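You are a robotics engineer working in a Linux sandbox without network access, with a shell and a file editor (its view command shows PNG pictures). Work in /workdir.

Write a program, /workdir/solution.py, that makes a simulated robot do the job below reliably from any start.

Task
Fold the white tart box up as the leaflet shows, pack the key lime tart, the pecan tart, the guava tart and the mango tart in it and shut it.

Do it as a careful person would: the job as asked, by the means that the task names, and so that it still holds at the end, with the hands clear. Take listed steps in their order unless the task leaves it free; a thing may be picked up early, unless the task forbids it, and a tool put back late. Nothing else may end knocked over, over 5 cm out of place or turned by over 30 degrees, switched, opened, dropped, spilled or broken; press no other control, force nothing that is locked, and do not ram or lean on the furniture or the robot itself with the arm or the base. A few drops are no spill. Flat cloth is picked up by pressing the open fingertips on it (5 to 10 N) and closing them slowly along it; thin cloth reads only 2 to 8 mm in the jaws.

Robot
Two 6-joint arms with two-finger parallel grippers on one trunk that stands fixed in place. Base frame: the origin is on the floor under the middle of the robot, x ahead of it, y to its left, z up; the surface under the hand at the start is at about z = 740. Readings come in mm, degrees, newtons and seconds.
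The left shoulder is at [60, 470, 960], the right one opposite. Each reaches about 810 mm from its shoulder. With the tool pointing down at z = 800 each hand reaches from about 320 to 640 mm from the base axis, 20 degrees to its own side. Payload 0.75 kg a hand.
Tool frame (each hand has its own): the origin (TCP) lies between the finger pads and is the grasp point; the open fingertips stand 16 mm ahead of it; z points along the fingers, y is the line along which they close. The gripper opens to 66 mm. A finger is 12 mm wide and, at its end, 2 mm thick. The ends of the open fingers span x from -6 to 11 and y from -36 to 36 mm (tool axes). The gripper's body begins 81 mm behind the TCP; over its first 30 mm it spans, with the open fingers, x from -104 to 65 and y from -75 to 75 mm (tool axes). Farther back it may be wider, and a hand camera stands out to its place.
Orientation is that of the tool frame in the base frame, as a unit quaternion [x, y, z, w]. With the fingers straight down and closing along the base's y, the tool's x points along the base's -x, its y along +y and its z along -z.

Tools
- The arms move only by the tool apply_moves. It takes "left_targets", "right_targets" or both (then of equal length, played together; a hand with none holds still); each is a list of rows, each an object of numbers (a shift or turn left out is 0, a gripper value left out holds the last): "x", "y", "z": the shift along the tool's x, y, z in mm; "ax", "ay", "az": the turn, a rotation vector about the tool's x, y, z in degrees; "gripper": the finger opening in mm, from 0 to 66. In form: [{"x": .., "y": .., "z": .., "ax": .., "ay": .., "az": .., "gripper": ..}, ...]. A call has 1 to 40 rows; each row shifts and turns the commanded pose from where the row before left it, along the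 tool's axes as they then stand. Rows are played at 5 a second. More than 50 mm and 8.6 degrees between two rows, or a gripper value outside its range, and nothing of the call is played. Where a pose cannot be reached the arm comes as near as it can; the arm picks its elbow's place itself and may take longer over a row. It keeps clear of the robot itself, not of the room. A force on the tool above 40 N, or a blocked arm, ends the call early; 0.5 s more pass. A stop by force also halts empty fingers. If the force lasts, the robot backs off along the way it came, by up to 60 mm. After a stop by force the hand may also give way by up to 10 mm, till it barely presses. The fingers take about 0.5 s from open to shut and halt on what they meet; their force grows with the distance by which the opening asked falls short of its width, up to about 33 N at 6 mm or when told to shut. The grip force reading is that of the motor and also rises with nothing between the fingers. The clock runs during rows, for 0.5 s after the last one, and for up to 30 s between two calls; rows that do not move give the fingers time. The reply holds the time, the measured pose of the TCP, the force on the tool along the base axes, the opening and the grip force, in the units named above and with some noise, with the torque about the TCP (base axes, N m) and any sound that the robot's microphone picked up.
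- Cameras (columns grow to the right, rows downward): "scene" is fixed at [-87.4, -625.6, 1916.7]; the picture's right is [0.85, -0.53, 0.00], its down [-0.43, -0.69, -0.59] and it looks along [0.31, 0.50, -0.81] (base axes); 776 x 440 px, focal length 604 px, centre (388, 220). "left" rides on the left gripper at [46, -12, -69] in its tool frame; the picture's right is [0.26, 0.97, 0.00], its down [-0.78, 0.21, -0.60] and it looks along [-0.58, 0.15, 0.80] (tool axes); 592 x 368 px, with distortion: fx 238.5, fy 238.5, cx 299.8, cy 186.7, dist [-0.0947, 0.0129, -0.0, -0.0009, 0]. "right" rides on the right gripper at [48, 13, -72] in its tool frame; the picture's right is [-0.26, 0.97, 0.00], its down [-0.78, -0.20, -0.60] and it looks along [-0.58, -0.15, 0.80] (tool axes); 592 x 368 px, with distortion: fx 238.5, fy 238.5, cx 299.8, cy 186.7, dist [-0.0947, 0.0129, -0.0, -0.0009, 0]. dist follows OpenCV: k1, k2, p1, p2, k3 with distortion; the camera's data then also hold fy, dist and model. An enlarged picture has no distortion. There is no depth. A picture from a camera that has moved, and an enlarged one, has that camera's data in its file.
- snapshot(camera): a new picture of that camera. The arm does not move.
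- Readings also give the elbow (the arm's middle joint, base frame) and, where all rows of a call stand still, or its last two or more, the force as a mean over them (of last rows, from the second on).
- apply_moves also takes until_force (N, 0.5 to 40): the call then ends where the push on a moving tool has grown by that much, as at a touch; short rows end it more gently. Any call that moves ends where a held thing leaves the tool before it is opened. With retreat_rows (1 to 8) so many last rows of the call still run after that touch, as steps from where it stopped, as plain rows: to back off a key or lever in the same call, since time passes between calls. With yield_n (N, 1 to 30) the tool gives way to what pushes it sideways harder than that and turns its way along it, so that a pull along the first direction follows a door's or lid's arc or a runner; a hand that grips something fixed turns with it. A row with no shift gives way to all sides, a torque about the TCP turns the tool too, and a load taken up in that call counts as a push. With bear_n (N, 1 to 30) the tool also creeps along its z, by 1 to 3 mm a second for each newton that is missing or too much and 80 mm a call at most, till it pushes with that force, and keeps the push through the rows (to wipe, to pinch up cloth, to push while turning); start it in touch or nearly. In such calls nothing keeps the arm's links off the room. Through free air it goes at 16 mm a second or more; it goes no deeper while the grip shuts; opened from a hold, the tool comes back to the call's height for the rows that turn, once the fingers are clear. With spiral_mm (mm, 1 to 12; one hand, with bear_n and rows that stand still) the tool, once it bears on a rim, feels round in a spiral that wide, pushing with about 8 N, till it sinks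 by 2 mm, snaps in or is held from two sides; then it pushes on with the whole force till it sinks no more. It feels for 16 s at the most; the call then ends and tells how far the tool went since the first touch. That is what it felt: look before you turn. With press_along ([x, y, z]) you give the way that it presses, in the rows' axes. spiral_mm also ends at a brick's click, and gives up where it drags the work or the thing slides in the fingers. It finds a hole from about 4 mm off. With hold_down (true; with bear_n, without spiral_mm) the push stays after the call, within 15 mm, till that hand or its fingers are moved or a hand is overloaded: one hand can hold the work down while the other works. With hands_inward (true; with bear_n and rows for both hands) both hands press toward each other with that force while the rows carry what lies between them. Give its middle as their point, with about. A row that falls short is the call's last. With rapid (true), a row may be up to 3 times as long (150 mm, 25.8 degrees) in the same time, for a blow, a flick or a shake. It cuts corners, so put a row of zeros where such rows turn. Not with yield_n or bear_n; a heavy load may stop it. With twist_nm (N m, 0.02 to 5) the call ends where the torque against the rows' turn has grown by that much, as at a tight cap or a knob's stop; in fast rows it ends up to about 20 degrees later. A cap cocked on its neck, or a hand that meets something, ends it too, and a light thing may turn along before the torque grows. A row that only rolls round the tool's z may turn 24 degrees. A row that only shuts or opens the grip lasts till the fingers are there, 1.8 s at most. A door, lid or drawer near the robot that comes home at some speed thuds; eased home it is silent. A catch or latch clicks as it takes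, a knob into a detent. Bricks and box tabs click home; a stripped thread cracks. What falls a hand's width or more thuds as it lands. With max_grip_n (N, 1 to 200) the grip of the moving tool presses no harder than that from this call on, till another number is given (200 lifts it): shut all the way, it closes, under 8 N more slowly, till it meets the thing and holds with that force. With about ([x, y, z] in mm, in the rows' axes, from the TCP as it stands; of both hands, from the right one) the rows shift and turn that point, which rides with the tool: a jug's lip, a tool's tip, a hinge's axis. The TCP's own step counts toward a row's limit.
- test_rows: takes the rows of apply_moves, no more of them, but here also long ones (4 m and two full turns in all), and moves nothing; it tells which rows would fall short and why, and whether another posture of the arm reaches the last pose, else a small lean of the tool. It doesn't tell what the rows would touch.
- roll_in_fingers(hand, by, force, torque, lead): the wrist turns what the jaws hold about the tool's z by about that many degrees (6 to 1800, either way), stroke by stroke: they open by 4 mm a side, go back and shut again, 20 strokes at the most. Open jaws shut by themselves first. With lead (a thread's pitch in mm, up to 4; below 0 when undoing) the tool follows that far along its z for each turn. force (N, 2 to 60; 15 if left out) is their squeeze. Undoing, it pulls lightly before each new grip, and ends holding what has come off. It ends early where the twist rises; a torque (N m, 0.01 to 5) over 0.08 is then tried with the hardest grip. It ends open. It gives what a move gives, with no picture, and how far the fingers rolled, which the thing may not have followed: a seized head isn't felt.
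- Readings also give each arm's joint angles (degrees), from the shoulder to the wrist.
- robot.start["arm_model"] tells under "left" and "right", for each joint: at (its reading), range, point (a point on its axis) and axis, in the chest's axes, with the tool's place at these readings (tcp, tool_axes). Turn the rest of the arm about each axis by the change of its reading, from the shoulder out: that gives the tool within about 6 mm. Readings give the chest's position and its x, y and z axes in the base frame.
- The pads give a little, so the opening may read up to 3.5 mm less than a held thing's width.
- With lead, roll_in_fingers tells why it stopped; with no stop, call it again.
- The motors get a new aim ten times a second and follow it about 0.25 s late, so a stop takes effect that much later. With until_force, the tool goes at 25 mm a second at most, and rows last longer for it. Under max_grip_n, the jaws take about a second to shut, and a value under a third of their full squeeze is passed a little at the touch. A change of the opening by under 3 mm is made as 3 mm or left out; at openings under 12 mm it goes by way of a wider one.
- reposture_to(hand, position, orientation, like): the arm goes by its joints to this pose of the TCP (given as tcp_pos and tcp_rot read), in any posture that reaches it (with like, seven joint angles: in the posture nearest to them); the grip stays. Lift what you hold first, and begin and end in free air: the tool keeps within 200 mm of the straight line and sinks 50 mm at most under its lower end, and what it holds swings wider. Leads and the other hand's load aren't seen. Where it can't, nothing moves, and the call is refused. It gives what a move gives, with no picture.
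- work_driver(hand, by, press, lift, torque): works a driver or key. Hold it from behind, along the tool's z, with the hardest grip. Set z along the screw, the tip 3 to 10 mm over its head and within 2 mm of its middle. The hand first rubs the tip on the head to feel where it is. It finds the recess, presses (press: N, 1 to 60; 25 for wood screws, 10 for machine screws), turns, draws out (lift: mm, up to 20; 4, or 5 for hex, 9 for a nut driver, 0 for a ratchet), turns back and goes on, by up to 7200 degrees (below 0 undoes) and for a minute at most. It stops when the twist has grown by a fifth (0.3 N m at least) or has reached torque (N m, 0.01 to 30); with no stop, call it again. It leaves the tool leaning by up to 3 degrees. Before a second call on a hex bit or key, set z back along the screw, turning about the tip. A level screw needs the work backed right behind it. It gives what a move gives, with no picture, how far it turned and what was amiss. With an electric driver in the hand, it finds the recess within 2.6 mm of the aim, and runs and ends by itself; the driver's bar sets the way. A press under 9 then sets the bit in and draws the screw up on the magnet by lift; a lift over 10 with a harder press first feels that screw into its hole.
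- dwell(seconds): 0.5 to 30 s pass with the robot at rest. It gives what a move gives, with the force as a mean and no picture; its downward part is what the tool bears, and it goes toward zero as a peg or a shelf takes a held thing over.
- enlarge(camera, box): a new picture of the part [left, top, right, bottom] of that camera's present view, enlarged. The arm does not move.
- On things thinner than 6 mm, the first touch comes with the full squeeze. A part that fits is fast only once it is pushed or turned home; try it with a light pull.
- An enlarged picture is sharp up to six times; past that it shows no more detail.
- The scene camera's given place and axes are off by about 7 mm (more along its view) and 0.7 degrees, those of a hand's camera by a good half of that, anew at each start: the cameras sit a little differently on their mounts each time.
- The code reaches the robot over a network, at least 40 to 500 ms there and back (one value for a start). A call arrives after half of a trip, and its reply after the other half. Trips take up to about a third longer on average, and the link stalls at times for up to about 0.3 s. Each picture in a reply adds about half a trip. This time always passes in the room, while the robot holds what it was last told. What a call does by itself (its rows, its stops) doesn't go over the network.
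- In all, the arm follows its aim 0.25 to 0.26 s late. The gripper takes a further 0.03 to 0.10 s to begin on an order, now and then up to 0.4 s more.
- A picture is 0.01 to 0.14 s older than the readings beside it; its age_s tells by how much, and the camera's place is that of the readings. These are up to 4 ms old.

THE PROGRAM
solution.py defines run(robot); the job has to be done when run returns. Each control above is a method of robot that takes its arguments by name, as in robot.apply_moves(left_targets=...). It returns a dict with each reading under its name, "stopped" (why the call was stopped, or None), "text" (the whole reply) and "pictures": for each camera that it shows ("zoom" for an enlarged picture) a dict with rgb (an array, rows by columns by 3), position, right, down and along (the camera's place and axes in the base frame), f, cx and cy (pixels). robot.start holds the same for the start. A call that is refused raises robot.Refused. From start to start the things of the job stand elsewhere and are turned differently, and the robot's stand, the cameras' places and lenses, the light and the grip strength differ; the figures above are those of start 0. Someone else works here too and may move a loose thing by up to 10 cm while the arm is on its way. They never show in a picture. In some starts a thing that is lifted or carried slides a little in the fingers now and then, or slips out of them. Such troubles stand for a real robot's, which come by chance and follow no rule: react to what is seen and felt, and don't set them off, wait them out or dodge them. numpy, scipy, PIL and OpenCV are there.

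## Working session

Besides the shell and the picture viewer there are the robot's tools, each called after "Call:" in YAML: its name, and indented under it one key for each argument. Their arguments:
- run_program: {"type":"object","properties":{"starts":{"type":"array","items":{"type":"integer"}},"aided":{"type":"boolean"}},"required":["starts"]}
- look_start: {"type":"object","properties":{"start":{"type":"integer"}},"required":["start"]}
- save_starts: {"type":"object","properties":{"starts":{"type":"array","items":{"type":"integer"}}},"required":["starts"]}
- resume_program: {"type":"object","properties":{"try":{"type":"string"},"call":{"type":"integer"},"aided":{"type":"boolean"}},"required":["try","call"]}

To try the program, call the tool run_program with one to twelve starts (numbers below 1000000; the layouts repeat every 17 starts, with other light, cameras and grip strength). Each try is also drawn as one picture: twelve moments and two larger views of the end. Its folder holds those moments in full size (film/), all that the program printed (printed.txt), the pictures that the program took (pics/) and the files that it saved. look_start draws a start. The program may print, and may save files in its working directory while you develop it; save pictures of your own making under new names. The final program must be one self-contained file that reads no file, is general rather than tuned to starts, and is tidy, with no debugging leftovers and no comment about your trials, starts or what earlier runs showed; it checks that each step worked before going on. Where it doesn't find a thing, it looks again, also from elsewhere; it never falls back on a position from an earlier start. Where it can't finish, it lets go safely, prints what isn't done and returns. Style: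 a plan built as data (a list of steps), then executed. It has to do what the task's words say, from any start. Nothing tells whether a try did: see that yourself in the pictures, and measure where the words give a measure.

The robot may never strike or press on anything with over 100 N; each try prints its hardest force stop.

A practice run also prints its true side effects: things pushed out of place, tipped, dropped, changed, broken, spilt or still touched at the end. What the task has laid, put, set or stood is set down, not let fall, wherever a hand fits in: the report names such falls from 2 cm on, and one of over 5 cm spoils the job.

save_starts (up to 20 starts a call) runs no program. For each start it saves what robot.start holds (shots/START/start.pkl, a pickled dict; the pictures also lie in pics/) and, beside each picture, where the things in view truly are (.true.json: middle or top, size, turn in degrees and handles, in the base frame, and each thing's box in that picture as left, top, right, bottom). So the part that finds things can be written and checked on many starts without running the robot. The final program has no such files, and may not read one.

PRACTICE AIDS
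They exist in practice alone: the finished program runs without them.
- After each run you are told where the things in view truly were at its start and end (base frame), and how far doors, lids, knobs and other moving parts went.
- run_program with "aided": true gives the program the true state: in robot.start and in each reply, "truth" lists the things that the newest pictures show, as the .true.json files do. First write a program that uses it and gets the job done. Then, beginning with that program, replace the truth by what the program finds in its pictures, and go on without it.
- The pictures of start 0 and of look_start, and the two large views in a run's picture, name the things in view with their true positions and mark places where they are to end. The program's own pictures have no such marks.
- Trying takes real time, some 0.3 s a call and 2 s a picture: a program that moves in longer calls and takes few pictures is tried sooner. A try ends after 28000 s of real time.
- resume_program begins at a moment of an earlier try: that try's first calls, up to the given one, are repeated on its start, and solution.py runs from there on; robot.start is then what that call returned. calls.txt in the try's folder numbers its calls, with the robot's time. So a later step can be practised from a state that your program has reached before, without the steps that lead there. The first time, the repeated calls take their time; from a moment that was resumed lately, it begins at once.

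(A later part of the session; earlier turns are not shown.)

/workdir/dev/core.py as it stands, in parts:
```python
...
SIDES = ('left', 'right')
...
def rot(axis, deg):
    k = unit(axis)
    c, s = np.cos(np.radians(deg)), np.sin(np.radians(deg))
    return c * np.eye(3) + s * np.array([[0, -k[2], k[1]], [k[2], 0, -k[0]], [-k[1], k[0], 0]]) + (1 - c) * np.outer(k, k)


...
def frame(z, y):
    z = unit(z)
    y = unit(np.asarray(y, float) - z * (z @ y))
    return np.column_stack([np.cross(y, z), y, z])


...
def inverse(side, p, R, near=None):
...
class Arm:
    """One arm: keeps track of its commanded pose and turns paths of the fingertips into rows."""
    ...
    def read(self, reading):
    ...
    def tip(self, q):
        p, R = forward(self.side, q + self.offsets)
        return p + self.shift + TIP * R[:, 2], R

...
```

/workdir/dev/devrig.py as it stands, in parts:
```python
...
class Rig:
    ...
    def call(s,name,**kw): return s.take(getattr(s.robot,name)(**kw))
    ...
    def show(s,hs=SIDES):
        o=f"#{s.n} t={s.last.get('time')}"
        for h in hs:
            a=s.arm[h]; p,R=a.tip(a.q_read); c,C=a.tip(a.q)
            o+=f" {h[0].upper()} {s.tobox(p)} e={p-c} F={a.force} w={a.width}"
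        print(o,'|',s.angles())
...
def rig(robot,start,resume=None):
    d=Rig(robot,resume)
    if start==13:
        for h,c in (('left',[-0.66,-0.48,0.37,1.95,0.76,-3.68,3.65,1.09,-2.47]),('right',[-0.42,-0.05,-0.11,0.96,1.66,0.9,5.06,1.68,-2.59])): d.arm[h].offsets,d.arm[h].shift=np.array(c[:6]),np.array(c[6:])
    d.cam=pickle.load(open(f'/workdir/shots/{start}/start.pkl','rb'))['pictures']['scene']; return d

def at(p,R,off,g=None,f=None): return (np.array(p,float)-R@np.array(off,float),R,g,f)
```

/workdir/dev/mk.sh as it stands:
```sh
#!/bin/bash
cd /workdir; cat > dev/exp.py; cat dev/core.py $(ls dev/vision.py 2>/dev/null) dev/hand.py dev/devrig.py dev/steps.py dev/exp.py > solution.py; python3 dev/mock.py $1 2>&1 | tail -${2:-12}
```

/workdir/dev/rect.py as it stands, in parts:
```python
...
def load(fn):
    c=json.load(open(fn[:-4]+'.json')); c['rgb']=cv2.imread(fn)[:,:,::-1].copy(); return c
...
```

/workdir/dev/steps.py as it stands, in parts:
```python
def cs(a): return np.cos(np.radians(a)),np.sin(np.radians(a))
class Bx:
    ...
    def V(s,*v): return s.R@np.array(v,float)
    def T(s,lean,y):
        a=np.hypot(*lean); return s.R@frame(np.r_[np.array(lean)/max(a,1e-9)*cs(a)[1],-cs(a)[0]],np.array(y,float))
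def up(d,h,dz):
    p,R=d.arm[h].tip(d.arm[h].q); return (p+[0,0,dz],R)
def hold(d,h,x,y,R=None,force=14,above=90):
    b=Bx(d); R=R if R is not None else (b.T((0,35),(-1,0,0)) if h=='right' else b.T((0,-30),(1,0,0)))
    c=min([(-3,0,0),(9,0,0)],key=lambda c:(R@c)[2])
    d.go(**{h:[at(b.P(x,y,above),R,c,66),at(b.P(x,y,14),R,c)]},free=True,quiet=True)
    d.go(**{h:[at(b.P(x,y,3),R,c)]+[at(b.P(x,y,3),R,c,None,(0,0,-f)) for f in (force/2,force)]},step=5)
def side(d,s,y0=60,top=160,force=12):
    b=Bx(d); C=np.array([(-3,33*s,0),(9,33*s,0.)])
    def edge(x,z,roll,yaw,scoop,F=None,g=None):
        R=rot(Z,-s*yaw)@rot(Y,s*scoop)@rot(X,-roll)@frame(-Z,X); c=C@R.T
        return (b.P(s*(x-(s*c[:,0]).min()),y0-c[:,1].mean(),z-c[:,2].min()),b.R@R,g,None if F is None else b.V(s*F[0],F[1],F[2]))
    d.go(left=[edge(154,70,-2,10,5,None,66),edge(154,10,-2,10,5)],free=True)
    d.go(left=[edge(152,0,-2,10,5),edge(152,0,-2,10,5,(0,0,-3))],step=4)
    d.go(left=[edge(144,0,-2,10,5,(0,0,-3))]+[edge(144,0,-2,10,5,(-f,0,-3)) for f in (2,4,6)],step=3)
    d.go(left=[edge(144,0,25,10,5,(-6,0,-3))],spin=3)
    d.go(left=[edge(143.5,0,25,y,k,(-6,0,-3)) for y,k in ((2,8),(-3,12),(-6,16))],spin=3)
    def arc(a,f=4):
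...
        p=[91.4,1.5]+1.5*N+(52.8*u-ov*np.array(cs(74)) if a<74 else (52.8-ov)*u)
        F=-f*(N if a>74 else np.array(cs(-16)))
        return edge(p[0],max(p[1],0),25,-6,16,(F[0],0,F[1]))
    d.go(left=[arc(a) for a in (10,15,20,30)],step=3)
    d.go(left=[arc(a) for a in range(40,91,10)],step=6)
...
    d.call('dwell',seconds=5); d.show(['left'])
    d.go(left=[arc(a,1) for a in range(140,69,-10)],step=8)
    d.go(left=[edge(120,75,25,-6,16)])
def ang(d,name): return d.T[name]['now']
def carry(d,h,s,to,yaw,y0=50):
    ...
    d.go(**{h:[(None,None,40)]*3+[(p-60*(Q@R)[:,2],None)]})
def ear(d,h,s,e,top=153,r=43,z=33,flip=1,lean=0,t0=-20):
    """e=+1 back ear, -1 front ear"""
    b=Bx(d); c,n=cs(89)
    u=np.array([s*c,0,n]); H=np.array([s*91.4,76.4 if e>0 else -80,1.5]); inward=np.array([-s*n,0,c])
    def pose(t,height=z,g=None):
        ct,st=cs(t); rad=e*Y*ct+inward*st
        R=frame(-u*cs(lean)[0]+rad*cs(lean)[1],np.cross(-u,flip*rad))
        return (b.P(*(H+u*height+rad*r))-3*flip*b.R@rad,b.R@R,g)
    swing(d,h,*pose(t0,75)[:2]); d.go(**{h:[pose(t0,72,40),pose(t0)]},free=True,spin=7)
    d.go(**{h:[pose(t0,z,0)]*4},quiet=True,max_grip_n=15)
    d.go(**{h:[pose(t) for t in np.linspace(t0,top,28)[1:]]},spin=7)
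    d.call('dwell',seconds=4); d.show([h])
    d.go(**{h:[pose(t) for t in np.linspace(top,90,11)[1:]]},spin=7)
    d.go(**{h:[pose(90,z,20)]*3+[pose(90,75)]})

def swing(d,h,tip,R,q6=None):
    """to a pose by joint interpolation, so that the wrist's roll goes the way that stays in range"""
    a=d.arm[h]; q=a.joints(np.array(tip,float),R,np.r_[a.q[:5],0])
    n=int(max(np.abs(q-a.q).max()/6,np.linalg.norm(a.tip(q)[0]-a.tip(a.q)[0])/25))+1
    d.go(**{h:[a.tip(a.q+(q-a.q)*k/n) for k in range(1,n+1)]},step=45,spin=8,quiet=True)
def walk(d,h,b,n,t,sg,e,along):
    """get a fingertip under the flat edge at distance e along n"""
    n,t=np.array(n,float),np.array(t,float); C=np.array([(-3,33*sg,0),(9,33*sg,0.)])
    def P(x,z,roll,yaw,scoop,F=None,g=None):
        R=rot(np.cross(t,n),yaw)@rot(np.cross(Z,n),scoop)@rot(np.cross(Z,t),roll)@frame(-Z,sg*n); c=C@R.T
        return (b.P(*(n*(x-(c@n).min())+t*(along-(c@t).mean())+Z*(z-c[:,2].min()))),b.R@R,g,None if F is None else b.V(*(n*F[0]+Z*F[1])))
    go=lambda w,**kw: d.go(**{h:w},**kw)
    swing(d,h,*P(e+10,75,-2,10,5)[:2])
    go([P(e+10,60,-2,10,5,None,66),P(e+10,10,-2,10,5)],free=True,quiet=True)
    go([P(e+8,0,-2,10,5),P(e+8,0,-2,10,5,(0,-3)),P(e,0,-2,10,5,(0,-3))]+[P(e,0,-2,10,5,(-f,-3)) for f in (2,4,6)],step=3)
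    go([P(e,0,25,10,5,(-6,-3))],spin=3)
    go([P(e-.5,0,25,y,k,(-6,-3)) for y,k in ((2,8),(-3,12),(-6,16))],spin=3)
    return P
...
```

Call:
resume_program:
  try: "011_start13"
  call: 5
  aided: true

```text
start 13: the program ran to its end; ended at 239 s after 79 calls; force stops 0; side effects: none; picture: runs/040_start13/film.png
truly, at the start (base frame, mm): white tart box middle [410.0, 72.0, 741.0], turned -7.0 degrees; key lime tart middle [544.0, -239.0, 754.0], turned 113.0 degrees; white tart box inside top [410.0, 74.0, 743.0], turned -7.0 degrees; pecan tart middle [511.0, -164.0, 754.0], turned 138.0 degrees; guava tart middle [469.0, -272.0, 754.0], turned 163.0 degrees; mango tart middle [436.0, -196.0, 754.0], turned -172.0 degrees; small baking tin middle [490.0, -218.0, 744.0], turned 113.0 degrees; white tart box left side middle [292.0, 87.0, 741.0], turned to 0.0 degrees (shut 90.0, open 0.0); white tart box left front ear middle [279.0, -20.0, 741.0], turned to -0.0 degrees (shut 90.0, open 0.0); white tart box left back ear middle [306.0, 194.0, 741.0], turned to 0.0 degrees (shut 90.0, open 0.0); white tart box inner wall middle [389.0, -94.0, 741.0], turned to -0.0 degrees (shut 90.0, open 0.0); white tart box front wall middle [396.0, -35.0, 741.0], turned to -0.0 degrees (shut 90.0, open 0.0); white tart box wall top middle [392.0, -65.0, 741.0], turned to -0.0 degrees (shut 90.0, open 0.0); white tart box back wall middle [423.0, 180.0, 741.0], turned to -0.0 degrees (shut 90.0, open 0.0); white tart box left lid wing middle [330.0, 299.0, 741.0], turned to 0.0 degrees (shut 90.0, open 0.0); white tart box right front ear middle [513.0, -49.0, 741.0], turned to -0.0 degrees (shut 90.0, open 0.0)
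truly, at the end (base frame, mm): white tart box middle [339.0, 116.0, 742.0], turned 0.0 degrees; key lime tart middle [544.0, -239.0, 754.0], turned 113.0 degrees; white tart box inside top [339.0, 118.0, 743.0], turned 0.0 degrees; pecan tart middle [511.0, -164.0, 754.0], turned 138.0 degrees; guava tart middle [469.0, -272.0, 754.0], turned 163.0 degrees; mango tart middle [436.0, -196.0, 754.0], turned -172.0 degrees; white tart box wall top middle [340.0, -22.0, 742.0], turned to 0.4 degrees (shut 90.0, open 0.0); white tart box inner wall middle [340.0, -52.0, 742.0], turned to 0.3 degrees (shut 90.0, open 0.0); white tart box lid middle [338.0, 327.0, 741.0], turned to 0.0 degrees (shut 90.0, open 0.0); white tart box front wall middle [339.0, 8.0, 742.0], turned to -0.6 degrees (shut 90.0, open 0.0); white tart box back wall middle [338.0, 224.0, 741.0], turned to 0.1 degrees (shut 90.0, open 0.0); white tart box left front ear middle [221.0, 8.0, 742.0], turned to 0.1 degrees (shut 90.0, open 0.0); white tart box right back ear middle [403.0, 195.0, 770.0], turned to 89.1 degrees (shut 90.0, open 0.0); white tart box right front ear middle [403.0, 35.0, 770.0], turned to 84.3 degrees (shut 90.0, open 0.0); white tart box left lid wing middle [230.0, 330.0, 742.0], turned to 0.1 degrees (shut 90.0, open 0.0); white tart box right lid wing middle [445.0, 331.0, 742.0], turned to 0.1 degrees (shut 90.0, open 0.0)
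truly, parts that move: white tart box left side turns from 90 (shut) to 0 (open) degrees: 0 at the start, 0 to 0.9 on the way, 0.8 at the end; white tart box left front ear turns from 90 (shut) to 0 (open) degrees: -0 at the start, -0 to 0.1 on the way, 0.1 at the end; white tart box left back ear turns from 90 (shut) to 0 (open) degrees: 0 at the start, 0 to 0.2 on the way, 0.2 at the end; white tart box inner wall turns from 90 (shut) to 0 (open) degrees: -0 at the start, -0 to 2.3 on the way, 0.3 at the end; white tart box front wall turns from 90 (shut) to 0 (open) degrees: -0 at the start, -2.2 to -0 on the way, -0.6 at the end; white tart box wall top turns from 90 (shut) to 0 (open) degrees: -0 at the start, -0.2 to 1.5 on the way, 0.4 at the end; white tart box back wall turns from 90 (shut) to 0 (open) degrees: -0 at the start, -1.5 to 0.2 on the way, 0.1 at the end; white tart box left lid wing turns from 90 (shut) to 0 (open) degrees: 0 at the start, 0 to 0.1 on the way, 0.1 at the end
#5 t=10.4 L [-27.7  92.4  48.6] e=[-0.8 -1.7 -1.4] F=[-0.9  0.7 -5.6] w=65.9 R [  31.  -290.7  211.1] e=[1.  1.3 1.1] F=[-3.  -3.3 -0.2] w=65.9 | box 378,92,1 -5 t0 
#17 t=50.2 L [29.3 50.9 28.8] e=[ 1.6 -1.5 -0.4] F=[ 8.  -1.  18.7] w=65.9 | box 376,95,0 -4 t0 rfe=-63.9 rbe=-57.9 rs=156.5
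#19 t=54.4 L [92.6 52.2 85.6] e=[-0.4  0.9 -2.1] F=[-2.1  0.5 -4.4] w=65.9 R [-11.9 -24.    6.1] e=[-0.8  1.3 -2.1] F=[-2.5 -3.4 20.8] w=65.9 | box 376,95,0 -4 t0 rfe=-32.9 rbe=-30.1 rs=90.4
#37 t=100.2 L [-26.9  61.5  17.9] e=[ -0.2   8.3 -11.4] F=[-3.8  2.5  3.3] w=65.8 | box 404,99,0 0 t0 ls=0.9 rfe=-32.9 rbe=-30.1 rs=89.6
#39 t=104.4 L [-90.6  52.9  86.7] e=[ 1.5  0.7 -1. ] F=[ 4.7 -4.2 -3.9] w=65.8 R [ 13.8 -23.6   6.1] e=[ 2.4 -0.7 -2. ] F=[-0.9 -3.9 21.2] w=65.9 | box 404,99,0 0 t0 ls=0.9 rfe=-32.9 rbe=-30.1 rs=89.6
#41 t=None L [-89.5  56.5  86.8] e=[ 0.6  1.2 -0.9] F=[ 4.4 -4.2 -4.8] w=65.8 R [ 13.8 -19.4  66.3] e=[ 0.2  0.2 -1.9] F=[-2.2 -1.4 -3.7] w=65.9 | box 401,96,1 -1 t0 ls=0.9 rfe=-32.9 rbe=-30.1 rs=89.6
#54 t=140.7 L [74.2 40.4 31.9] e=[ 0.3 -0.3 -2.9] F=[-2.5  1.7  1.2] w=2.1 | box 341,118,1 0 t0 ls=0.8 iw=0.5 fw=-0.5 bw=-0.4 rfe=-32.9 rbe=153.0 rs=88.5
#61 t=165.7 L [-71.7  35.6  33.8] e=[-0.1  0.6 -1. ] F=[ 1.4 -1.5  1.3] w=0.6 | box 341,118,1 0 t0 ls=0.8 rfe=-32.8 rbe=89.2 rs=88.7
#68 t=190.4 L [ 72.9 -50.4  34.9] e=[-2.4 -4.1  0.1] F=[ 2.4 -5.2 -4.8] w=4.1 | box 340,118,6 0 t2 ls=0.8 iw=2.3 fw=-2.2 wt=1.5 bw=-1.5 rfe=144.2 rbe=89.2 rs=84.2
STOP None ["right hand out of reach, approached as far as the arm can: row 3 (row 3: the arm would meet the robot's body; short by 15.0 mm and 0.0 degrees)"]
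#80 t=231.2 R [-72.2 -39.9  33.1] e=[-0.5 -1.1 -1.7] F=[-3.2 -9.9  1.2] w=0.0 | box 339,115,1 0 t0 ls=0.8 fw=-0.6 wt=0.4 rbe=89.1
#84 t=None L [ -1.4 162.   93.4] e=[-0.5  0.2 -3.4] F=[-0.8 -0.9 -5.6] w=65.7 R [ -40.6 -150.2   88.9] e=[-1.6 -2.1 -1.1] F=[ 4.1  8.8 -2.5] w=20.0 | box 339,116,1 0 t0 iw=0.3 fw=-0.6 wt=0.4 rfe=84.3 rbe=89.1
```

```bash
cd /workdir; cat > dev/log.py <<'E'
import sys,pickle,glob
sys.path.insert(0,'/workdir/dev')
exec(open('/workdir/dev/core.py').read()+open('/workdir/dev/vision.py').read()+open('/workdir/dev/hand.py').read()+open('/workdir/dev/devrig.py').read())
st=pickle.load(open(glob.glob(f'/workdir/runs/{sys.argv[1]}_*/states.pkl')[0],'rb'))
for n in range(int(sys.argv[2]),int(sys.argv[3])+1):
    d=Rig.__new__(Rig); a,d.T=pickle.loads(st[n]); d.n=n; d.last={}; d.arm={}; d.mute=tuple(sys.argv[5:])
    for h in SIDES: d.arm[h]=Arm.__new__(Arm); d.arm[h].__dict__.update(a[h])
    d.show([h for h in SIDES if h[0] in sys.argv[4]])
E
python3 dev/log.py 040 26 36 l right; python3 dev/log.py 038 26 36 l right; sed -n 24,38p runs/040_start13/calls.txt | cut -c1-150
```

```text
#26 t=None L [-98.3  88.4  98.8] e=[ 1.7 -1.6 -1.2] F=[ 5.3 -5.9 -2.4] w=39.8 | box 402,98,1 0 t0 
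#27 t=None L [-99.5  89.   98.5] e=[ 0.5 -1.  -1.5] F=[ 4.1 -4.8 -1.6] w=39.8 | box 402,98,1 0 t0 
#28 t=None L [-99.8  89.1  98.5] e=[ 0.2 -0.9 -1.5] F=[ 3.8 -4.2 -3. ] w=39.8 | box 403,98,0 0 t0 
#29 t=None L [-122.4   63.    12.3] e=[-0.2  0.2 -0.7] F=[ 1.9 -2.2  2.9] w=65.8 | box 403,99,0 0 t0 
#30 t=None L [-120.5   63.5    2.8] e=[-0.3  0.7 -0.2] F=[-4.9  6.   8.5] w=65.9 | box 403,99,0 0 t0 
#31 t=None L [-111.4   64.9    2.8] e=[ 0.7  2.1 -0.2] F=[-10.5   5.7   4.5] w=65.9 | box 403,99,0 0 t0 
#32 t=None L [-110.8   62.8    6.4] e=[ 1.8  0.7 -0.3] F=[-0.6 -5.  -3.3] w=65.9 | box 403,99,0 0 t0 
#33 t=None L [-113.6   54.4   13. ] e=[1.9 1.7 0.3] F=[ 0.2 -3.5 -1.8] w=65.9 | box 403,99,0 0 t0 ls=0.3
#34 t=None L [-102.2   54.6   35.1] e=[5.9 1.8 2.1] F=[-0.5 -1.1 -1.2] w=65.8 | box 404,99,0 0 t0 ls=0.9
#35 t=None L [-59.3  56.1  56.1] e=[5.6 2.8 2.1] F=[-4.8  4.3  1.8] w=65.8 | box 404,99,0 0 t0 ls=0.9
#36 t=None L [-28.8  62.6  17.7] e=[ -2.2   8.9 -11.6] F=[-5.   3.1  3.6] w=65.8 | box 404,99,0 0 t0 ls=0.9
#26 t=None L [-99.2  90.6  98.1] e=[ 0.8  0.6 -1.9] F=[ 5.5 -5.9 -1.8] w=39.8 | box 401,98,1 0 t0 
#27 t=None L [-100.    91.5   98.3] e=[ 0.   1.5 -1.7] F=[ 4.5 -5.5 -2.3] w=39.8 | box 401,98,1 0 t0 
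#28 t=None L [-100.2   91.6   98.4] e=[-0.2  1.6 -1.6] F=[ 4.2 -5.3 -2.3] w=39.8 | box 401,98,0 0 t0 
#29 t=None L [-121.7   62.3   12.2] e=[ 0.4 -0.5 -0.8] F=[ 2.  -1.8  2.9] w=65.8 | box 401,98,0 0 t0 
#30 t=None L [-120.4   63.7    2.6] e=[-0.3  0.9 -0.4] F=[-3.8  4.9 12.6] w=65.9 | box 401,98,0 0 t0 
#31 t=None L [-112.    64.9    2.6] e=[ 0.1  2.2 -0.4] F=[-9.6  4.   5.8] w=65.9 | box 401,98,0 0 t0 
#32 t=None L [-111.4   63.5    6.5] e=[ 0.6  0.5 -0.1] F=[-5.3 -1.7  1.1] w=65.9 | box 401,98,0 0 t0 ls=4.6
#33 t=None L [-113.    54.    12.7] e=[ 2.1  1.  -0.1] F=[-2.2 -2.1 -0.5] w=65.9 | box 402,97,0 0 t0 ls=1.4
#34 t=None L [-111.5   54.9   28.3] e=[-2.5  2.1 -4.7] F=[-7.2 -1.  -3.5] w=65.9 | box 403,97,0 0 t0 ls=18.9
#35 t=None L [-68.8  53.5  55. ] e=[0.9 0.  1. ] F=[-9.2  3.9  2.2] w=65.9 | box 407,96,0 -1 t0 ls=81.0
#36 t=None L [-33.6  54.3  35.5] e=[-0.8 -0.2  3.1] F=[-13.7   8.8  17.8] w=65.9 | box 407,96,0 -1 t0 ls=142.1 lfe=-12.8 lbe=-12.7
24 65.6 s apply_moves
25 66.0 s snapshot
26 68.7 s apply_moves
27 71.0 s apply_moves
28 73.3 s apply_moves
29 75.4 s apply_moves
30 77.1 s apply_moves
31 79.2 s apply_moves
32 81.9 s apply_moves
33 84.5 s apply_moves
34 87.3 s apply_moves
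35 90.6 s apply_moves
36 94.3 s apply_moves
37 100.2 s dwell
38 103.1 s apply_moves
```

```bash
cd /workdir; cat >> dev/steps.py <<'E'
def walktest(d,h,n,t,sg,e,along,name,N,down,spin,err,top=25,yaw=10):
    b=Bx(d); e+=err
    n,t=np.array(n,float),np.array(t,float); C=np.array([(-3,33*sg,0),(9,33*sg,0.)])
    def P(x,z,roll,yaw,scoop,F=None,g=None):
        R=rot(np.cross(t,n),yaw)@rot(np.cross(Z,n),scoop)@rot(np.cross(Z,t),roll)@frame(-Z,sg*n); c=C@R.T
        return (b.P(*(n*(x-(c@n).min())+t*(along-(c@t).mean())+Z*(z-c[:,2].min()))),b.R@R,g,None if F is None else b.V(*(n*F[0]+Z*F[1])))
    go=lambda w,**kw: d.go(**{h:w},**kw); A=lambda:d.T[name]['now']; E=lambda:(d.arm[h].tip(d.arm[h].q_read)[0]-d.arm[h].tip(d.arm[h].q)[0])@np.c_[b.V(*n),Z]
    go([P(e+10,25,-2,yaw,5,None,66),P(e+10,10,-2,yaw,5)],free=True)
    go([P(e+8,0,-2,yaw,5),P(e+8,0,-2,yaw,5,(0,-down)),P(e,0,-2,yaw,5,(0,-down))]+[P(e,0,-2,yaw,5,(-f,-down)) for f in (N/3,N*2/3,N)],step=3); e0=E()
    go([P(e,0,top,yaw,5,(-N,-down))],spin=spin); a1=A()
    go([P(e-.5,0,top,y,k,(-N,-down)) for y,k in ((2,8),(-3,12),(-6,16))],spin=3); a2=A(); e2=E()
    go([P(e-.5,4,top,-6,16,(-5,1))],step=2); a3=A()
    print(f'N={N} down={down} spin={spin} err={err} top={top} yaw={yaw}: {a1} {a2} {a3}',e0,e2,E(),b.o[:2])
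    go([P(e-.5,1,top,-6,16),P(e+10,3,top,-6,16),P(e+10,25,top,-6,16)],step=6)
E
dev/mk.sh <<'E'
def run(robot):
    d=rig(robot,13,('040',28)); d.hush=True
    d.go(right=[(None,None,None,(0,0,-20))])
    for N,down,spin in ((6,3,3),(9,3,3),(6,3,1.5),(9,5,2),(12,3,2)):
        for err in (-2,0,2):
            walktest(d,'left',-X,Y,-1,144.2,60,'left side',N,down,spin,err)
E
```

```text
    ~~^^^^^^^^^^^^^^^^^^^^^^^^^^^^^^^^^^^^^^^^^^^^^^^^^^^^^^^^^^^^^^^^^^^^^^^
  File "/workdir/solution.py", line 574, in <lambda>
    go=lambda w,**kw: d.go(**{h:w},**kw); A=lambda:d.T[name]['now']; E=lambda:(d.arm[h].tip(d.arm[h].q_read)[0]-d.arm[h].tip(d.arm[h].q)[0])@np.c_[b.V(*n),Z]
                      ~~~~^^^^^^^^^^^^^^
  File "/workdir/solution.py", line 348, in go
    P={h:s.arm[h].rows(v+[v[-1]]*(n-len(v))) for h,v in P.items()}
         ~~~~~~~~~~~~~^^^^^^^^^^^^^^^^^^^^^^
  File "/workdir/solution.py", line 154, in rows
    new = self.joints(tip, Q, q)
  File "/workdir/solution.py", line 147, in joints
    raise Unreachable(f'{self.side} hand cannot reach {np.round(tip)} {q}')
<run_path>.Unreachable: left hand cannot reach [276. 153. 756.] [  53.6   20.4  136.3  130.6    7.3 -174. ]
```

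```bash
cd /workdir; python3 - <<'E'
s=open('dev/steps.py').read()
s=s.replace("e0,e2,E(),b.o[:2])","e0,e2,E(),b.o[:2],d.arm[h].q)").replace("P(e+10,3,top,-6,16),P(e+10,25,top,-6,16)]","P(e+10,3,top,-6,16),P(e+10,8,top,-6,16)]")
open('dev/steps.py','w').write(s)
E
dev/mk.sh v <<'E' | cut -c1-200
def run(robot):
    d=rig(robot,13,('040',28)); d.hush=True
    d.go(right=[(None,None,None,(0,0,-20))])
    for N,down,spin in ((6,3,3),(9,3,3),(6,3,1.5),(9,5,2),(12,3,2)):
        for err in (-2,0,2):
            walktest(d,'left',-X,-Y,-1,144.2,-60,'left side',N,down,spin,err)
E
```

```text
TEXT ['']
N=12 down=3 spin=2 err=0 top=25 yaw=10: 0.0 0.0 0.0 [-12.9  -0.6] [-16.6   1.9] [-8.1  3. ] [402.5 100.2] [ 66.6  39.1  96.  -25.4  66.6   2.9]
TEXT ['']
TEXT ['']
TEXT ['']
TEXT ['']
TEXT ['']
TEXT ['']
N=12 down=3 spin=2 err=2 top=25 yaw=10: 0.0 0.0 0.0 [-12.8  -0.7] [-16.6   1.9] [-8.1  3. ] [402.5 100.2] [ 66.8  39.   96.2 -25.3  66.5   3.1]
TEXT ['']

mock ok 217 s
```

```bash
cd /workdir; python3 dev/mock.py | tail -5
```

```text
mock ok 217 s
```

Call:
resume_program:
  try: "040_start13"
  call: 28
  aided: true

```text
start 13: the program ran to its end; ended at 303 s after 91 calls; force stops 0; side effects: tart box is still touched; picture: runs/041_start13/film.png
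truly, at the start (base frame, mm): white tart box middle [410.0, 72.0, 741.0], turned -7.0 degrees; key lime tart middle [544.0, -239.0, 754.0], turned 113.0 degrees; white tart box inside top [410.0, 74.0, 743.0], turned -7.0 degrees; pecan tart middle [511.0, -164.0, 754.0], turned 138.0 degrees; guava tart middle [469.0, -272.0, 754.0], turned 163.0 degrees; mango tart middle [436.0, -196.0, 754.0], turned -172.0 degrees; small baking tin middle [490.0, -218.0, 744.0], turned 113.0 degrees; white tart box left side middle [292.0, 87.0, 741.0], turned to 0.0 degrees (shut 90.0, open 0.0); white tart box left front ear middle [279.0, -20.0, 741.0], turned to -0.0 degrees (shut 90.0, open 0.0); white tart box left back ear middle [306.0, 194.0, 741.0], turned to 0.0 degrees (shut 90.0, open 0.0); white tart box inner wall middle [389.0, -94.0, 741.0], turned to -0.0 degrees (shut 90.0, open 0.0); white tart box front wall middle [396.0, -35.0, 741.0], turned to -0.0 degrees (shut 90.0, open 0.0); white tart box wall top middle [392.0, -65.0, 741.0], turned to -0.0 degrees (shut 90.0, open 0.0); white tart box back wall middle [423.0, 180.0, 741.0], turned to -0.0 degrees (shut 90.0, open 0.0); white tart box left lid wing middle [330.0, 299.0, 741.0], turned to 0.0 degrees (shut 90.0, open 0.0); white tart box right front ear middle [513.0, -49.0, 741.0], turned to -0.0 degrees (shut 90.0, open 0.0)
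truly, at the end (base frame, mm): white tart box middle [409.0, 99.0, 741.0], turned -2.0 degrees; white tart box inside top [409.0, 101.0, 743.0], turned -2.0 degrees; pecan tart middle [511.0, -164.0, 754.0], turned 138.0 degrees; mango tart middle [436.0, -196.0, 754.0], turned -172.0 degrees; white tart box left back ear middle [294.0, 210.0, 742.0], turned to 0.2 degrees (shut 90.0, open 0.0); white tart box left side middle [290.0, 102.0, 742.0], turned to 1.0 degrees (shut 90.0, open 0.0); white tart box front wall middle [406.0, -9.0, 742.0], turned to 0.1 degrees (shut 90.0, open 0.0); white tart box right side middle [500.0, 96.0, 768.0], turned to 89.5 degrees (shut 90.0, open 0.0); white tart box wall top middle [405.0, -39.0, 742.0], turned to -0.0 degrees (shut 90.0, open 0.0); white tart box right front ear middle [513.0, -7.0, 768.0], turned to -32.8 degrees (shut 90.0, open 0.0); white tart box inner wall middle [404.0, -69.0, 742.0], turned to -0.0 degrees (shut 90.0, open 0.0); white tart box back wall middle [412.0, 207.0, 741.0], turned to 0.0 degrees (shut 90.0, open 0.0); white tart box left front ear middle [288.0, -5.0, 742.0], turned to 0.0 degrees (shut 90.0, open 0.0); white tart box left lid wing middle [307.0, 316.0, 742.0], turned to 0.0 degrees (shut 90.0, open 0.0); white tart box right back ear middle [518.0, 199.0, 768.0], turned to -30.0 degrees (shut 90.0, open 0.0); white tart box lid middle [415.0, 310.0, 741.0], turned to -0.0 degrees (shut 90.0, open 0.0)
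truly, parts that move: white tart box left side turns from 90 (shut) to 0 (open) degrees: 0 at the start, 0 to 8.4 on the way, 1 at the end; white tart box left front ear turns from 90 (shut) to 0 (open) degrees: -0 at the start, -0 to -0 on the way, 0 at the end; white tart box left back ear turns from 90 (shut) to 0 (open) degrees: 0 at the start, 0 to 0.2 on the way, 0.2 at the end; white tart box inner wall turns from 90 (shut) to 0 (open) degrees: -0 at the start, -0 to -0 on the way, -0 at the end; white tart box front wall turns from 90 (shut) to 0 (open) degrees: -0 at the start, -0 to 0.1 on the way, 0.1 at the end; white tart box wall top turns from 90 (shut) to 0 (open) degrees: -0 at the start, -0 to -0 on the way, -0 at the end; white tart box back wall turns from 90 (shut) to 0 (open) degrees: -0 at the start, -0 to 0.2 on the way, 0 at the end; white tart box left lid wing turns from 90 (shut) to 0 (open) degrees: 0 at the start, 0 to 0 on the way, 0 at the end
N=6 down=3 spin=3 err=-2 top=25 yaw=10: 5.0 5.1 7.1 [ 0.7 -0.6] [-0.4 -0.1] [-0.3 -1.9] [402.5 100.2] [ 66.3  39.2  95.8 -25.5  66.6   2.7]
N=6 down=3 spin=3 err=0 top=25 yaw=10: 5.8 1.1 3.3 [-0.9 -0.6] [-1.1  0.1] [-1.1 -1.6] [402.8 100.5] [ 66.5  39.   96.3 -25.6  66.3   2.7]
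N=6 down=3 spin=3 err=2 top=25 yaw=10: 4.0 0.3 2.1 [ 1.  -0.8] [-2.5  0.4] [-2.3 -1.3] [403.2 100.5] [ 66.7  38.9  96.4 -25.5  66.3   2.9]
N=9 down=3 spin=3 err=-2 top=25 yaw=10: 6.5 6.9 8.4 [ 0.7 -0.7] [-1.4  0.3] [-1.8 -2.2] [403.2 100.7] [ 66.2  39.1  96.  -25.7  66.4   2.4]
N=9 down=3 spin=3 err=0 top=25 yaw=10: 6.3 6.4 7.9 [-0.7 -0.7] [-2.   0.3] [-1.9 -2.2] [404.5 100.7] [ 66.2  38.9  96.5 -25.9  66.    2.2]
N=9 down=3 spin=3 err=2 top=25 yaw=10: 6.4 6.4 7.3 [-3.1 -0.5] [-4.2  0.3] [-3.4 -1. ] [404.5 101.2] [ 66.5  38.8  96.7 -25.8  66.    2.5]
N=6 down=3 spin=1.5 err=-2 top=25 yaw=10: 6.0 4.7 5.8 [ 0.8 -0.9] [-0.  -0.1] [ 0.3 -2.7] [404.5 101.2] [ 66.   39.   96.3 -25.9  66.1   2.1]
N=6 down=3 spin=1.5 err=0 top=25 yaw=10: 5.2 2.4 3.3 [ 0.8 -0.9] [-1.1  0.1] [-1.  -2.8] [404.8 101.2] [ 66.2  38.8  96.6 -25.9  66.    2.2]
N=6 down=3 spin=1.5 err=2 top=25 yaw=10: -0.0 0.3 2.1 [ 2.1 -0.9] [-2.3  0. ] [-2.1 -2. ] [405.3 101.2] [ 66.4  38.7  96.8 -25.9  65.9   2.4]
N=9 down=5 spin=2 err=-2 top=25 yaw=10: 6.3 6.6 7.0 [ 1.4 -1. ] [-0.4 -0.4] [-0.2 -3.8] [405.3 101.2] [ 65.9  39.   96.3 -26.   66.    1.9]
N=9 down=5 spin=2 err=0 top=25 yaw=10: 5.9 5.1 6.9 [-0.8 -0.8] [-1.8  0. ] [-1.7 -2.1] [405.5 101.2] [ 66.1  38.9  96.4 -25.9  66.1   2.2]
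N=9 down=5 spin=2 err=2 top=25 yaw=10: 5.9 0.8 3.8 [ 0.9 -0.5] [-2.7  0.2] [-2.7 -1. ] [405.5 101.4] [ 66.3  38.7  96.8 -25.9  65.9   2.3]
N=12 down=3 spin=2 err=-2 top=25 yaw=10: 6.5 6.8 8.1 [ 0.6 -0.8] [-3.1  0.2] [-2.7 -2.4] [405.8 101.4] [ 65.8  38.9  96.4 -26.2  65.9   1.8]
N=12 down=3 spin=2 err=0 top=25 yaw=10: 6.5 6.9 7.7 [-1.3 -0.6] [-3.2  0.1] [-2.8 -3. ] [407.8 100.7] [ 65.8  38.7  96.8 -26.5  65.5   1.4]
N=12 down=3 spin=2 err=2 top=25 yaw=10: 6.6 6.9 8.3 [-3.3 -0.5] [-4.7  0.2] [-3.9 -0.9] [408.3 100.2] [ 66.   38.7  97.  -26.5  65.4   1.4]
```

```bash
cd /workdir; python3 - <<'E'
s=open('dev/steps.py').read()
a=s.index("def side("); b=s.index("def ang(")
s=s[:a]+'''def side(d,s,y0=45,top=160,force=12):
    b=Bx(d); P=walk(d,'left',b,s*X,s*Y,s,144.2,s*y0)
    def arc(a,f=4):
        c,n=cs(a); u=np.array([c,n]); N=np.array([n,-c]); ov=np.interp(a,(10,40,74),(6,7,13))
        p=[91.4,1.5]+1.5*N+(52.8*u-ov*np.array(cs(74)) if a<74 else (52.8-ov)*u)
        return P(p[0],max(p[1],0),25 if s>0 else np.interp(a,(40,110),(25,-15)),-6,16,-f*(N if a>74 else np.array(cs(-16))))
    d.go(left=[arc(a,f) for a,f in ((10,8),(15,7),(20,6),(30,5))],step=3); d.show(['left'])
    d.go(left=[arc(a) for a in range(40,91,10)],step=6)
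    d.go(left=[arc(a) for a in (100,110,120,130,140)]+[arc(150,6),arc(top,force)],step=6)
    d.call('dwell',seconds=5); d.show(['left'])
    d.go(left=[arc(a,1) for a in (140,130,120,110)]+[P(x,z,25 if s>0 else -5,-6,16) for x,z in ((100,42),(112,50),(115,75))],step=8)
'''+s[b:]
s=s.replace("P(e+8,0,-2,10,5,(0,-3)),P(e,0,-2,10,5,(0,-3))]+[P(e,0,-2,10,5,(-f,-3)) for f in (2,4,6)],step=3)","P(e+8,0,-2,10,5,(0,-3)),P(e,0,-2,10,5,(0,-3))]+[P(e,0,-2,10,5,(-f,-3)) for f in (4,8,11)],step=3)")
s=s.replace("go([P(e,0,25,10,5,(-6,-3))],spin=3)","go([P(e,0,25,10,5,(-11,-3))],spin=3)").replace("go([P(e-.5,0,25,y,k,(-6,-3))","go([P(e-.5,0,25,y,k,(-11,-3))")
s=s.replace("def hold(d,h,x,y,R=None,force=14","def hold(d,h,x,y,R=None,force=20")
open('dev/steps.py','w').write(s)
E
cat > /tmp/e.py <<'E'
def run(robot):
    d=rig(robot,13,('040',25)); d.hush=True; b=Bx(d)
    d.go(left=[(b.P(-100,90,100),b.T((5,-5),(1,0,0)))],free=True)
    hold(d,'right',20,-30,above=60)
    side(d,-1); d.show()
    d.go(right=[up(d,'right',60)],quiet=True)
    d.call('snapshot',camera='scene'); b=Bx(d); d.show()
    d.go(right=[(b.P(-10,-170,60),None)],quiet=True)
    carry(d,'left',1,(345,120),0,y0=20)
    d.call('snapshot',camera='scene'); b=Bx(d)
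    hold(d,'right',-45,-170,above=60,force=12)
    ear(d,'left',1,1,t0=-28)
    ear(d,'left',-1,1,flip=-1,t0=-28)
    ear(d,'left',1,-1,lean=15,t0=-28)
    d.call('snapshot',camera='scene'); b=Bx(d)
    d.go(left=[(b.P(40,120,100),b.T((0,-5),(0,1,0)))],right=[up(d,'right',20),(b.P(-90,-150,80),b.T((0,5),(-1,0,0)))],quiet=True)
    swing(d,'left',b.P(0,175,90),b.T((0,-25),(1,0,0)))
    hold(d,'left',0,170,R=b.T((0,-25),(1,0,0)),above=60,force=12)
    ear(d,'right',-1,-1,t0=-12,flip=-1)
    d.go(right=[(b.P(-40,-150,90),None)],left=[up(d,'left',90)],quiet=True)
    d.call('snapshot',camera='scene'); d.show()
E
dev/mk.sh < /tmp/e.py
```

```text
  File "/workdir/solution.py", line 584, in run
    ear(d,'left',-1,1,flip=-1,t0=-28)
    ~~~^^^^^^^^^^^^^^^^^^^^^^^^^^^^^^
  File "/workdir/solution.py", line 459, in ear
    swing(d,h,*pose(t0,75)[:2]); d.go(**{h:[pose(t0,72,40),pose(t0)]},free=True,spin=7)
    ~~~~~^^^^^^^^^^^^^^^^^^^^^^
  File "/workdir/solution.py", line 468, in swing
    a=d.arm[h]; q=a.joints(np.array(tip,float),R,np.r_[a.q[:5],0])
                  ~~~~~~~~^^^^^^^^^^^^^^^^^^^^^^^^^^^^^^^^^^^^^^^^
  File "/workdir/solution.py", line 147, in joints
    raise Unreachable(f'{self.side} hand cannot reach {np.round(tip)} {q}')
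<run_path>.Unreachable: left hand cannot reach [231. 237. 816.] [ 55.8   4.7 132.7  -3.2  41.4 177.7]
```

```bash
cd /workdir; sed -i 's/t0=-28/t0=-16/' /tmp/e.py; sed -i 's/pose(t0,72,40)/pose(t0,72,46)/' dev/steps.py; dev/mk.sh < /tmp/e.py
```

```text
mock ok 135 s
```

Call:
resume_program:
  try: "040_start13"
  call: 25
  aided: true

```text
start 13: the program ran to its end; ended at 238 s after 58 calls; force stops 1, the hardest at 40 N; side effects: none; picture: runs/042_start13/film.png
truly, at the start (base frame, mm): white tart box middle [410.0, 72.0, 741.0], turned -7.0 degrees; key lime tart middle [544.0, -239.0, 754.0], turned 113.0 degrees; white tart box inside top [410.0, 74.0, 743.0], turned -7.0 degrees; pecan tart middle [511.0, -164.0, 754.0], turned 138.0 degrees; guava tart middle [469.0, -272.0, 754.0], turned 163.0 degrees; mango tart middle [436.0, -196.0, 754.0], turned -172.0 degrees; small baking tin middle [490.0, -218.0, 744.0], turned 113.0 degrees; white tart box left side middle [292.0, 87.0, 741.0], turned to 0.0 degrees (shut 90.0, open 0.0); white tart box left front ear middle [279.0, -20.0, 741.0], turned to -0.0 degrees (shut 90.0, open 0.0); white tart box left back ear middle [306.0, 194.0, 741.0], turned to 0.0 degrees (shut 90.0, open 0.0); white tart box inner wall middle [389.0, -94.0, 741.0], turned to -0.0 degrees (shut 90.0, open 0.0); white tart box front wall middle [396.0, -35.0, 741.0], turned to -0.0 degrees (shut 90.0, open 0.0); white tart box wall top middle [392.0, -65.0, 741.0], turned to -0.0 degrees (shut 90.0, open 0.0); white tart box back wall middle [423.0, 180.0, 741.0], turned to -0.0 degrees (shut 90.0, open 0.0); white tart box left lid wing middle [330.0, 299.0, 741.0], turned to 0.0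 degrees (shut 90.0, open 0.0); white tart box right front ear middle [513.0, -49.0, 741.0], turned to -0.0 degrees (shut 90.0, open 0.0)
truly, at the end (base frame, mm): white tart box middle [349.0, 124.0, 742.0], turned 3.0 degrees; key lime tart middle [544.0, -239.0, 754.0], turned 113.0 degrees; white tart box inside top [349.0, 125.0, 743.0], turned 3.0 degrees; pecan tart middle [511.0, -164.0, 754.0], turned 138.0 degrees; guava tart middle [469.0, -272.0, 754.0], turned 163.0 degrees; mango tart middle [436.0, -196.0, 754.0], turned -172.0 degrees; white tart box left front ear middle [243.0, 16.0, 765.0], turned to -31.2 degrees (shut 90.0, open 0.0); white tart box wall top middle [356.0, -14.0, 742.0], turned to 0.2 degrees (shut 90.0, open 0.0); white tart box inner wall middle [357.0, -44.0, 742.0], turned to 0.2 degrees (shut 90.0, open 0.0); white tart box lid middle [340.0, 335.0, 741.0], turned to 0.0 degrees (shut 90.0, open 0.0); white tart box front wall middle [354.0, 16.0, 742.0], turned to 0.2 degrees (shut 90.0, open 0.0); white tart box back wall middle [345.0, 232.0, 742.0], turned to 0.1 degrees (shut 90.0, open 0.0); white tart box left back ear middle [279.0, 200.0, 772.0], turned to 88.6 degrees (shut 90.0, open 0.0); white tart box right back ear middle [409.0, 205.0, 769.0], turned to 88.6 degrees (shut 90.0, open 0.0); white tart box right front ear middle [416.0, 46.0, 769.0], turned to 85.5 degrees (shut 90.0, open 0.0); white tart box left lid wing middle [232.0, 333.0, 742.0], turned to 0.2 degrees (shut 90.0, open 0.0)
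truly, parts that move: white tart box left side turns from 90 (shut) to 0 (open) degrees: 0 at the start, 0 to 159.6 on the way, 80.6 at the end; white tart box left front ear turns from 90 (shut) to 0 (open) degrees: -0 at the start, -73.9 to -0 on the way, -31.2 at the end; white tart box left back ear turns from 90 (shut) to 0 (open) degrees: 0 at the start, -73.9 to 152.7 on the way, 88.6 at the end; white tart box inner wall turns from 90 (shut) to 0 (open) degrees: -0 at the start, -0 to 1.8 on the way, 0.2 at the end; white tart box front wall turns from 90 (shut) to 0 (open) degrees: -0 at the start, -2.5 to 0.3 on the way, 0.2 at the end; white tart box wall top turns from 90 (shut) to 0 (open) degrees: -0 at the start, -0.2 to 1 on the way, 0.2 at the end; white tart box back wall turns from 90 (shut) to 0 (open) degrees: -0 at the start, -1 to 0.2 on the way, 0.1 at the end; white tart box left lid wing turns from 90 (shut) to 0 (open) degrees: 0 at the start, 0 to 0.2 on the way, 0.2 at the end
#34 t=88.0 L [-107.6   47.5   26.9] e=[ 1.3  4.  -3.6] F=[-5.8  2.9 -7.3] w=65.9 | box 405,98,0 -1 t0 ls=23.5 rfe=-32.9 rbe=-30.1 rs=89.6
#37 t=101.1 L [-25.1  47.2  25.8] e=[ 2.2  2.2 -2. ] F=[-5.8  2.3 15.3] w=65.9 | box 406,99,0 -1 t0 ls=159.6 lfe=-73.9 lbe=-73.9 rfe=-32.9 rbe=-30.1 rs=89.6
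#38 t=105.1 L [-87.7  45.6  84. ] e=[ 0.2  2.1 -0.8] F=[-0.9  0.2 -5.5] w=65.8 R [ 22.  -22.9   5.8] e=[ 4.8 -0.7 -2.3] F=[-1.5 -4.6 29.6] w=65.9 | box 406,99,0 -1 t0 ls=92.7 lfe=-39.8 lbe=-39.8 rfe=-32.9 rbe=-30.1 rs=89.6
#40 t=None L [-83.   49.6  84.9] e=[0.4 1.4 0.1] F=[-0.2  0.6 -4.9] w=65.8 R [ 25.1 -18.4  66.6] e=[ 2.8 -1.7 -1.6] F=[ 2.4  1.3 -3.3] w=65.9 | box 401,93,1 -1 t0 ls=92.6 lfe=-39.8 lbe=-39.8 rfe=-32.9 rbe=-30.1 rs=89.6
#53 t=141.3 L [73.6 39.5 33.1] e=[-0.3 -0.5 -1.7] F=[-5.8  4.3  0.4] w=2.1 | box 344,116,2 0 t0 ls=92.4 lfe=-39.8 iw=0.7 fw=-1.0 wt=0.4 bw=-0.3 rfe=-32.9 rbe=152.8 rs=88.2
#60 t=166.0 L [-70.7  34.1  34. ] e=[-0.7 -0.8 -0.8] F=[ 0.5 -0.1  0.3] w=2.1 | box 344,117,1 1 t0 ls=87.8 lfe=-39.8 lbe=152.7 iw=0.7 fw=-1.1 wt=0.3 rfe=-32.9 rbe=88.8 rs=88.5
#67 t=190.3 L [ 73.1 -48.5  35.4] e=[-1.1 -2.3  0.6] F=[ 5.1 -6.6 -4.8] w=3.5 | box 342,117,4 1 t0 ls=88.4 lfe=-39.8 lbe=88.8 iw=1.8 fw=-2.5 wt=1.0 bw=-1.0 rfe=146.3 rbe=88.8 rs=85.1
STOP None ["right hand out of reach, approached as far as the arm can: row 3 (row 3: the arm would meet the robot's body; short by 7.0 mm and 0.0 degrees)"]
STOP stopped in row 6 (right hand): the force on the tool passed its limit at 40 N (the readings are from after the stop); the commanded pose is now the measured one []
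#79 t=226.8 R [-113.  -125.7   43.2] e=[-0.  -0.1 -0.1] F=[0.  0.3 0.2] w=13.9 | box 354,122,1 5 t0 ls=79.3 lfe=-26.7 lbe=88.7 fw=0.3 rbe=88.6
#83 t=None L [ -2.2 157.1 104.8] e=[5.3 2.  8. ] F=[-2.   0.6 -5.5] w=65.9 R [ -51.4 -149.    97. ] e=[0.7 4.4 7. ] F=[ 4.2  9.1 -1.4] w=19.9 | box 349,124,1 3 t0 lfe=-31.2 lbe=88.6 rfe=85.5 rbe=88.6
```

```bash
cd /workdir; cat > /tmp/q.py <<'E'
exec(open('/workdir/dev/core.py').read()+open('/workdir/dev/hand.py').read())
def cs(a): return np.cos(np.radians(a)),np.sin(np.radians(a))
def pose(s,e,t,flip,lean,o,r=43,z=33,tilt=(0,0)):
    u=Z; H=np.array([s*91.4,76.4 if e>0 else -80,1.5]); inward=-s*X
    ct,st=cs(t); rad=e*Y*ct+inward*st
    R=frame(-u*cs(lean)[0]+rad*cs(lean)[1],np.cross(-u,flip*rad))
    return o+H+u*z+rad*r-3*flip*rad,R
for o in ((350,135,740),(355,150,740)):
 for s,e in ((1,1),(-1,1),(1,-1),(-1,-1)):
  for flip in (1,-1):
    for lean in (0,10,15):
        q=None; Q=[]
        for t in np.linspace(-30,153,20):
            p,R=pose(s,e,t,flip,lean,np.array(o,float)); q=inverse('left',p-16*R[:,2],R,q)
            if q is None: break
            Q.append(q)
        if q is None: continue
        Q=np.array(Q); print(o,s,e,flip,lean,'q6',Q[0,5].round(),Q[-1,5].round(),'q3min',Q[:,2].min().round(),'q5',Q[:,4].min().round(),Q[:,4].max().round())
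        if Q[:,2].min()>30: break
E
python3 /tmp/q.py
```

```text
(350, 135, 740) 1 1 1 0 q6 -91.0 102.0 q3min 90.0 q5 48.0 54.0
(350, 135, 740) 1 1 -1 0 q6 88.0 283.0 q3min 90.0 q5 47.0 54.0
(350, 135, 740) -1 1 1 0 q6 -9.0 -189.0 q3min 117.0 q5 33.0 41.0
(350, 135, 740) -1 1 -1 0 q6 171.0 -9.0 q3min 115.0 q5 33.0 42.0
(350, 135, 740) 1 -1 1 0 q6 168.0 -17.0 q3min 22.0 q5 63.0 88.0
(350, 135, 740) 1 -1 1 10 q6 167.0 -15.0 q3min 53.0 q5 62.0 80.0
(350, 135, 740) 1 -1 -1 10 q6 -13.0 -195.0 q3min 50.0 q5 64.0 79.0
(350, 135, 740) -1 -1 1 0 q6 128.0 303.0 q3min 80.0 q5 50.0 59.0
(350, 135, 740) -1 -1 -1 0 q6 -51.0 123.0 q3min 78.0 q5 49.0 60.0
(355, 150, 740) 1 1 1 0 q6 -93.0 100.0 q3min 92.0 q5 47.0 53.0
(355, 150, 740) 1 1 -1 0 q6 86.0 281.0 q3min 91.0 q5 46.0 53.0
(355, 150, 740) -1 1 1 0 q6 -11.0 -191.0 q3min 119.0 q5 33.0 40.0
(355, 150, 740) -1 1 -1 0 q6 168.0 -11.0 q3min 117.0 q5 32.0 41.0
(355, 150, 740) 1 -1 1 0 q6 167.0 -18.0 q3min 32.0 q5 62.0 82.0
(355, 150, 740) 1 -1 -1 0 q6 -13.0 -199.0 q3min 25.0 q5 61.0 86.0
(355, 150, 740) 1 -1 -1 10 q6 -15.0 -196.0 q3min 54.0 q5 62.0 77.0
(355, 150, 740) -1 -1 1 0 q6 127.0 302.0 q3min 83.0 q5 48.0 57.0
(355, 150, 740) -1 -1 -1 0 q6 -52.0 121.0 q3min 82.0 q5 48.0 58.0
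```

```bash
cd /workdir; sed -i 's/pose(t0,72,46)/pose(t0,72,56)/; s/lean=0,t0=-20/lean=0,t0=-22/' dev/steps.py; cat > /tmp/e.py <<'E'
def run(robot):
    d=rig(robot,13,('042',40)); d.hush=True; b=Bx(d)
    d.go(right=[(b.P(-10,-170,60),None)],quiet=True)
    carry(d,'left',1,(352,135),0,y0=20)
    d.call('snapshot',camera='scene'); b=Bx(d)
    hold(d,'right',-40,-170,above=60,force=12)
    ear(d,'left',1,1)
    ear(d,'left',-1,1,flip=-1)
    ear(d,'left',1,-1,lean=12)
    d.go(right=[up(d,'right',15)]); hold(d,'right',40,-172,above=15,force=12)
    ear(d,'left',-1,-1,flip=-1)
    d.go(right=[up(d,'right',15),(b.P(0,-200,80),None)],left=[up(d,'left',30),(b.P(0,30,110),None)],quiet=True)
    d.call('snapshot',camera='scene'); d.show()
E
dev/mk.sh < /tmp/e.py
```

```text
WARN before #71: hands -6 apart, body 42 over table
WARN before #72: hands -4 apart, body 31 over table
WARN before #73: hands -17 apart, body 31 over table
WARN before #76: hands -19 apart, body 31 over table
mock ok 93 s
```

```bash
cd /workdir; sed -i "s/hold(d,'right',40,-172,above=15,force=12)/hold(d,'right',42,-168,R=b.T((-22,36),(-1,-0.6,0)),above=15,force=12)/" /tmp/e.py; dev/mk.sh < /tmp/e.py
```

```text
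WARN before #71: hands -1 apart, body 31 over table
WARN before #72: hands -1 apart, body 20 over table
WARN before #73: hands -17 apart, body 20 over table
WARN before #76: hands -12 apart, body 20 over table
mock ok 94 s
```

```bash
cd /workdir; sed -i "s/def hold(d,h,x,y,R=None,force=20,above=90)/def hold(d,h,x,y,R=None,force=20,above=90,w=66)/; s/at(b.P(x,y,above),R,c,66)/at(b.P(x,y,above),R,c,w)/" dev/steps.py; sed -i "s/hold(d,'right',42,-168,R=b.T((-22,36),(-1,-0.6,0)),above=15,force=12)/hold(d,'right',62,-165,R=b.T((-18,0),(0,1,0)),above=15,force=12,w=40)/" /tmp/e.py; dev/mk.sh < /tmp/e.py
```

```text
                                    ~~~~^^^^^^^^^^^^^^^^^^^^^^^^^^^^^^^^^^^^^^^^^^^^^^^^^^^^^^^^^^^^^^^^^
  File "/workdir/solution.py", line 428, in hold
    d.go(**{h:[at(b.P(x,y,above),R,c,w),at(b.P(x,y,14),R,c)]},free=True,quiet=True)
    ~~~~^^^^^^^^^^^^^^^^^^^^^^^^^^^^^^^^^^^^^^^^^^^^^^^^^^^^^^^^^^^^^^^^^^^^^^^^^^^
  File "/workdir/solution.py", line 348, in go
    P={h:s.arm[h].rows(v+[v[-1]]*(n-len(v))) for h,v in P.items()}
         ~~~~~~~~~~~~~^^^^^^^^^^^^^^^^^^^^^^
  File "/workdir/solution.py", line 154, in rows
    new = self.joints(tip, Q, q)
  File "/workdir/solution.py", line 147, in joints
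    raise Unreachable(f'{self.side} hand cannot reach {np.round(tip)} {q}')
<run_path>.Unreachable: right hand cannot reach [411. -30. 756.] [47.1 72.  24.3 12.1 94.6 45.8]
```

```bash
cd /workdir; cat >> dev/steps.py <<'E'
def tip_hold(d,h,x,y,R,force,above=50):
    b=Bx(d); P=lambda z,F=None:at(b.P(x,y,z),R,(3,0,0),0,F)
    p=d.arm[h].tip(d.arm[h].q)[0]
    if p[2]<760: d.go(**{h:[(p+[0,0,5],None),(p+[0,0,above-15],None)]},quiet=True)
    else: swing(d,h,*P(above+20)[:2])
    d.go(**{h:[P(above-15),P(12)]},free=True,quiet=True)
    d.go(**{h:[P(3),P(3,(0,0,-force))]},step=5)
E
sed -i "s/d.go(right=\[up(d,'right',15)\]); hold(d,'right',62.*/tip_hold(d,'right',60,-175,b.T((0,35),(0,1,0)),10,30)/; s/hold(d,'right',-40,-170,above=60,force=12)/tip_hold(d,'right',-35,-175,b.T((0,35),(0,1,0)),10)/" /tmp/e.py; dev/mk.sh < /tmp/e.py
```

```text
mock ok 96 s
```

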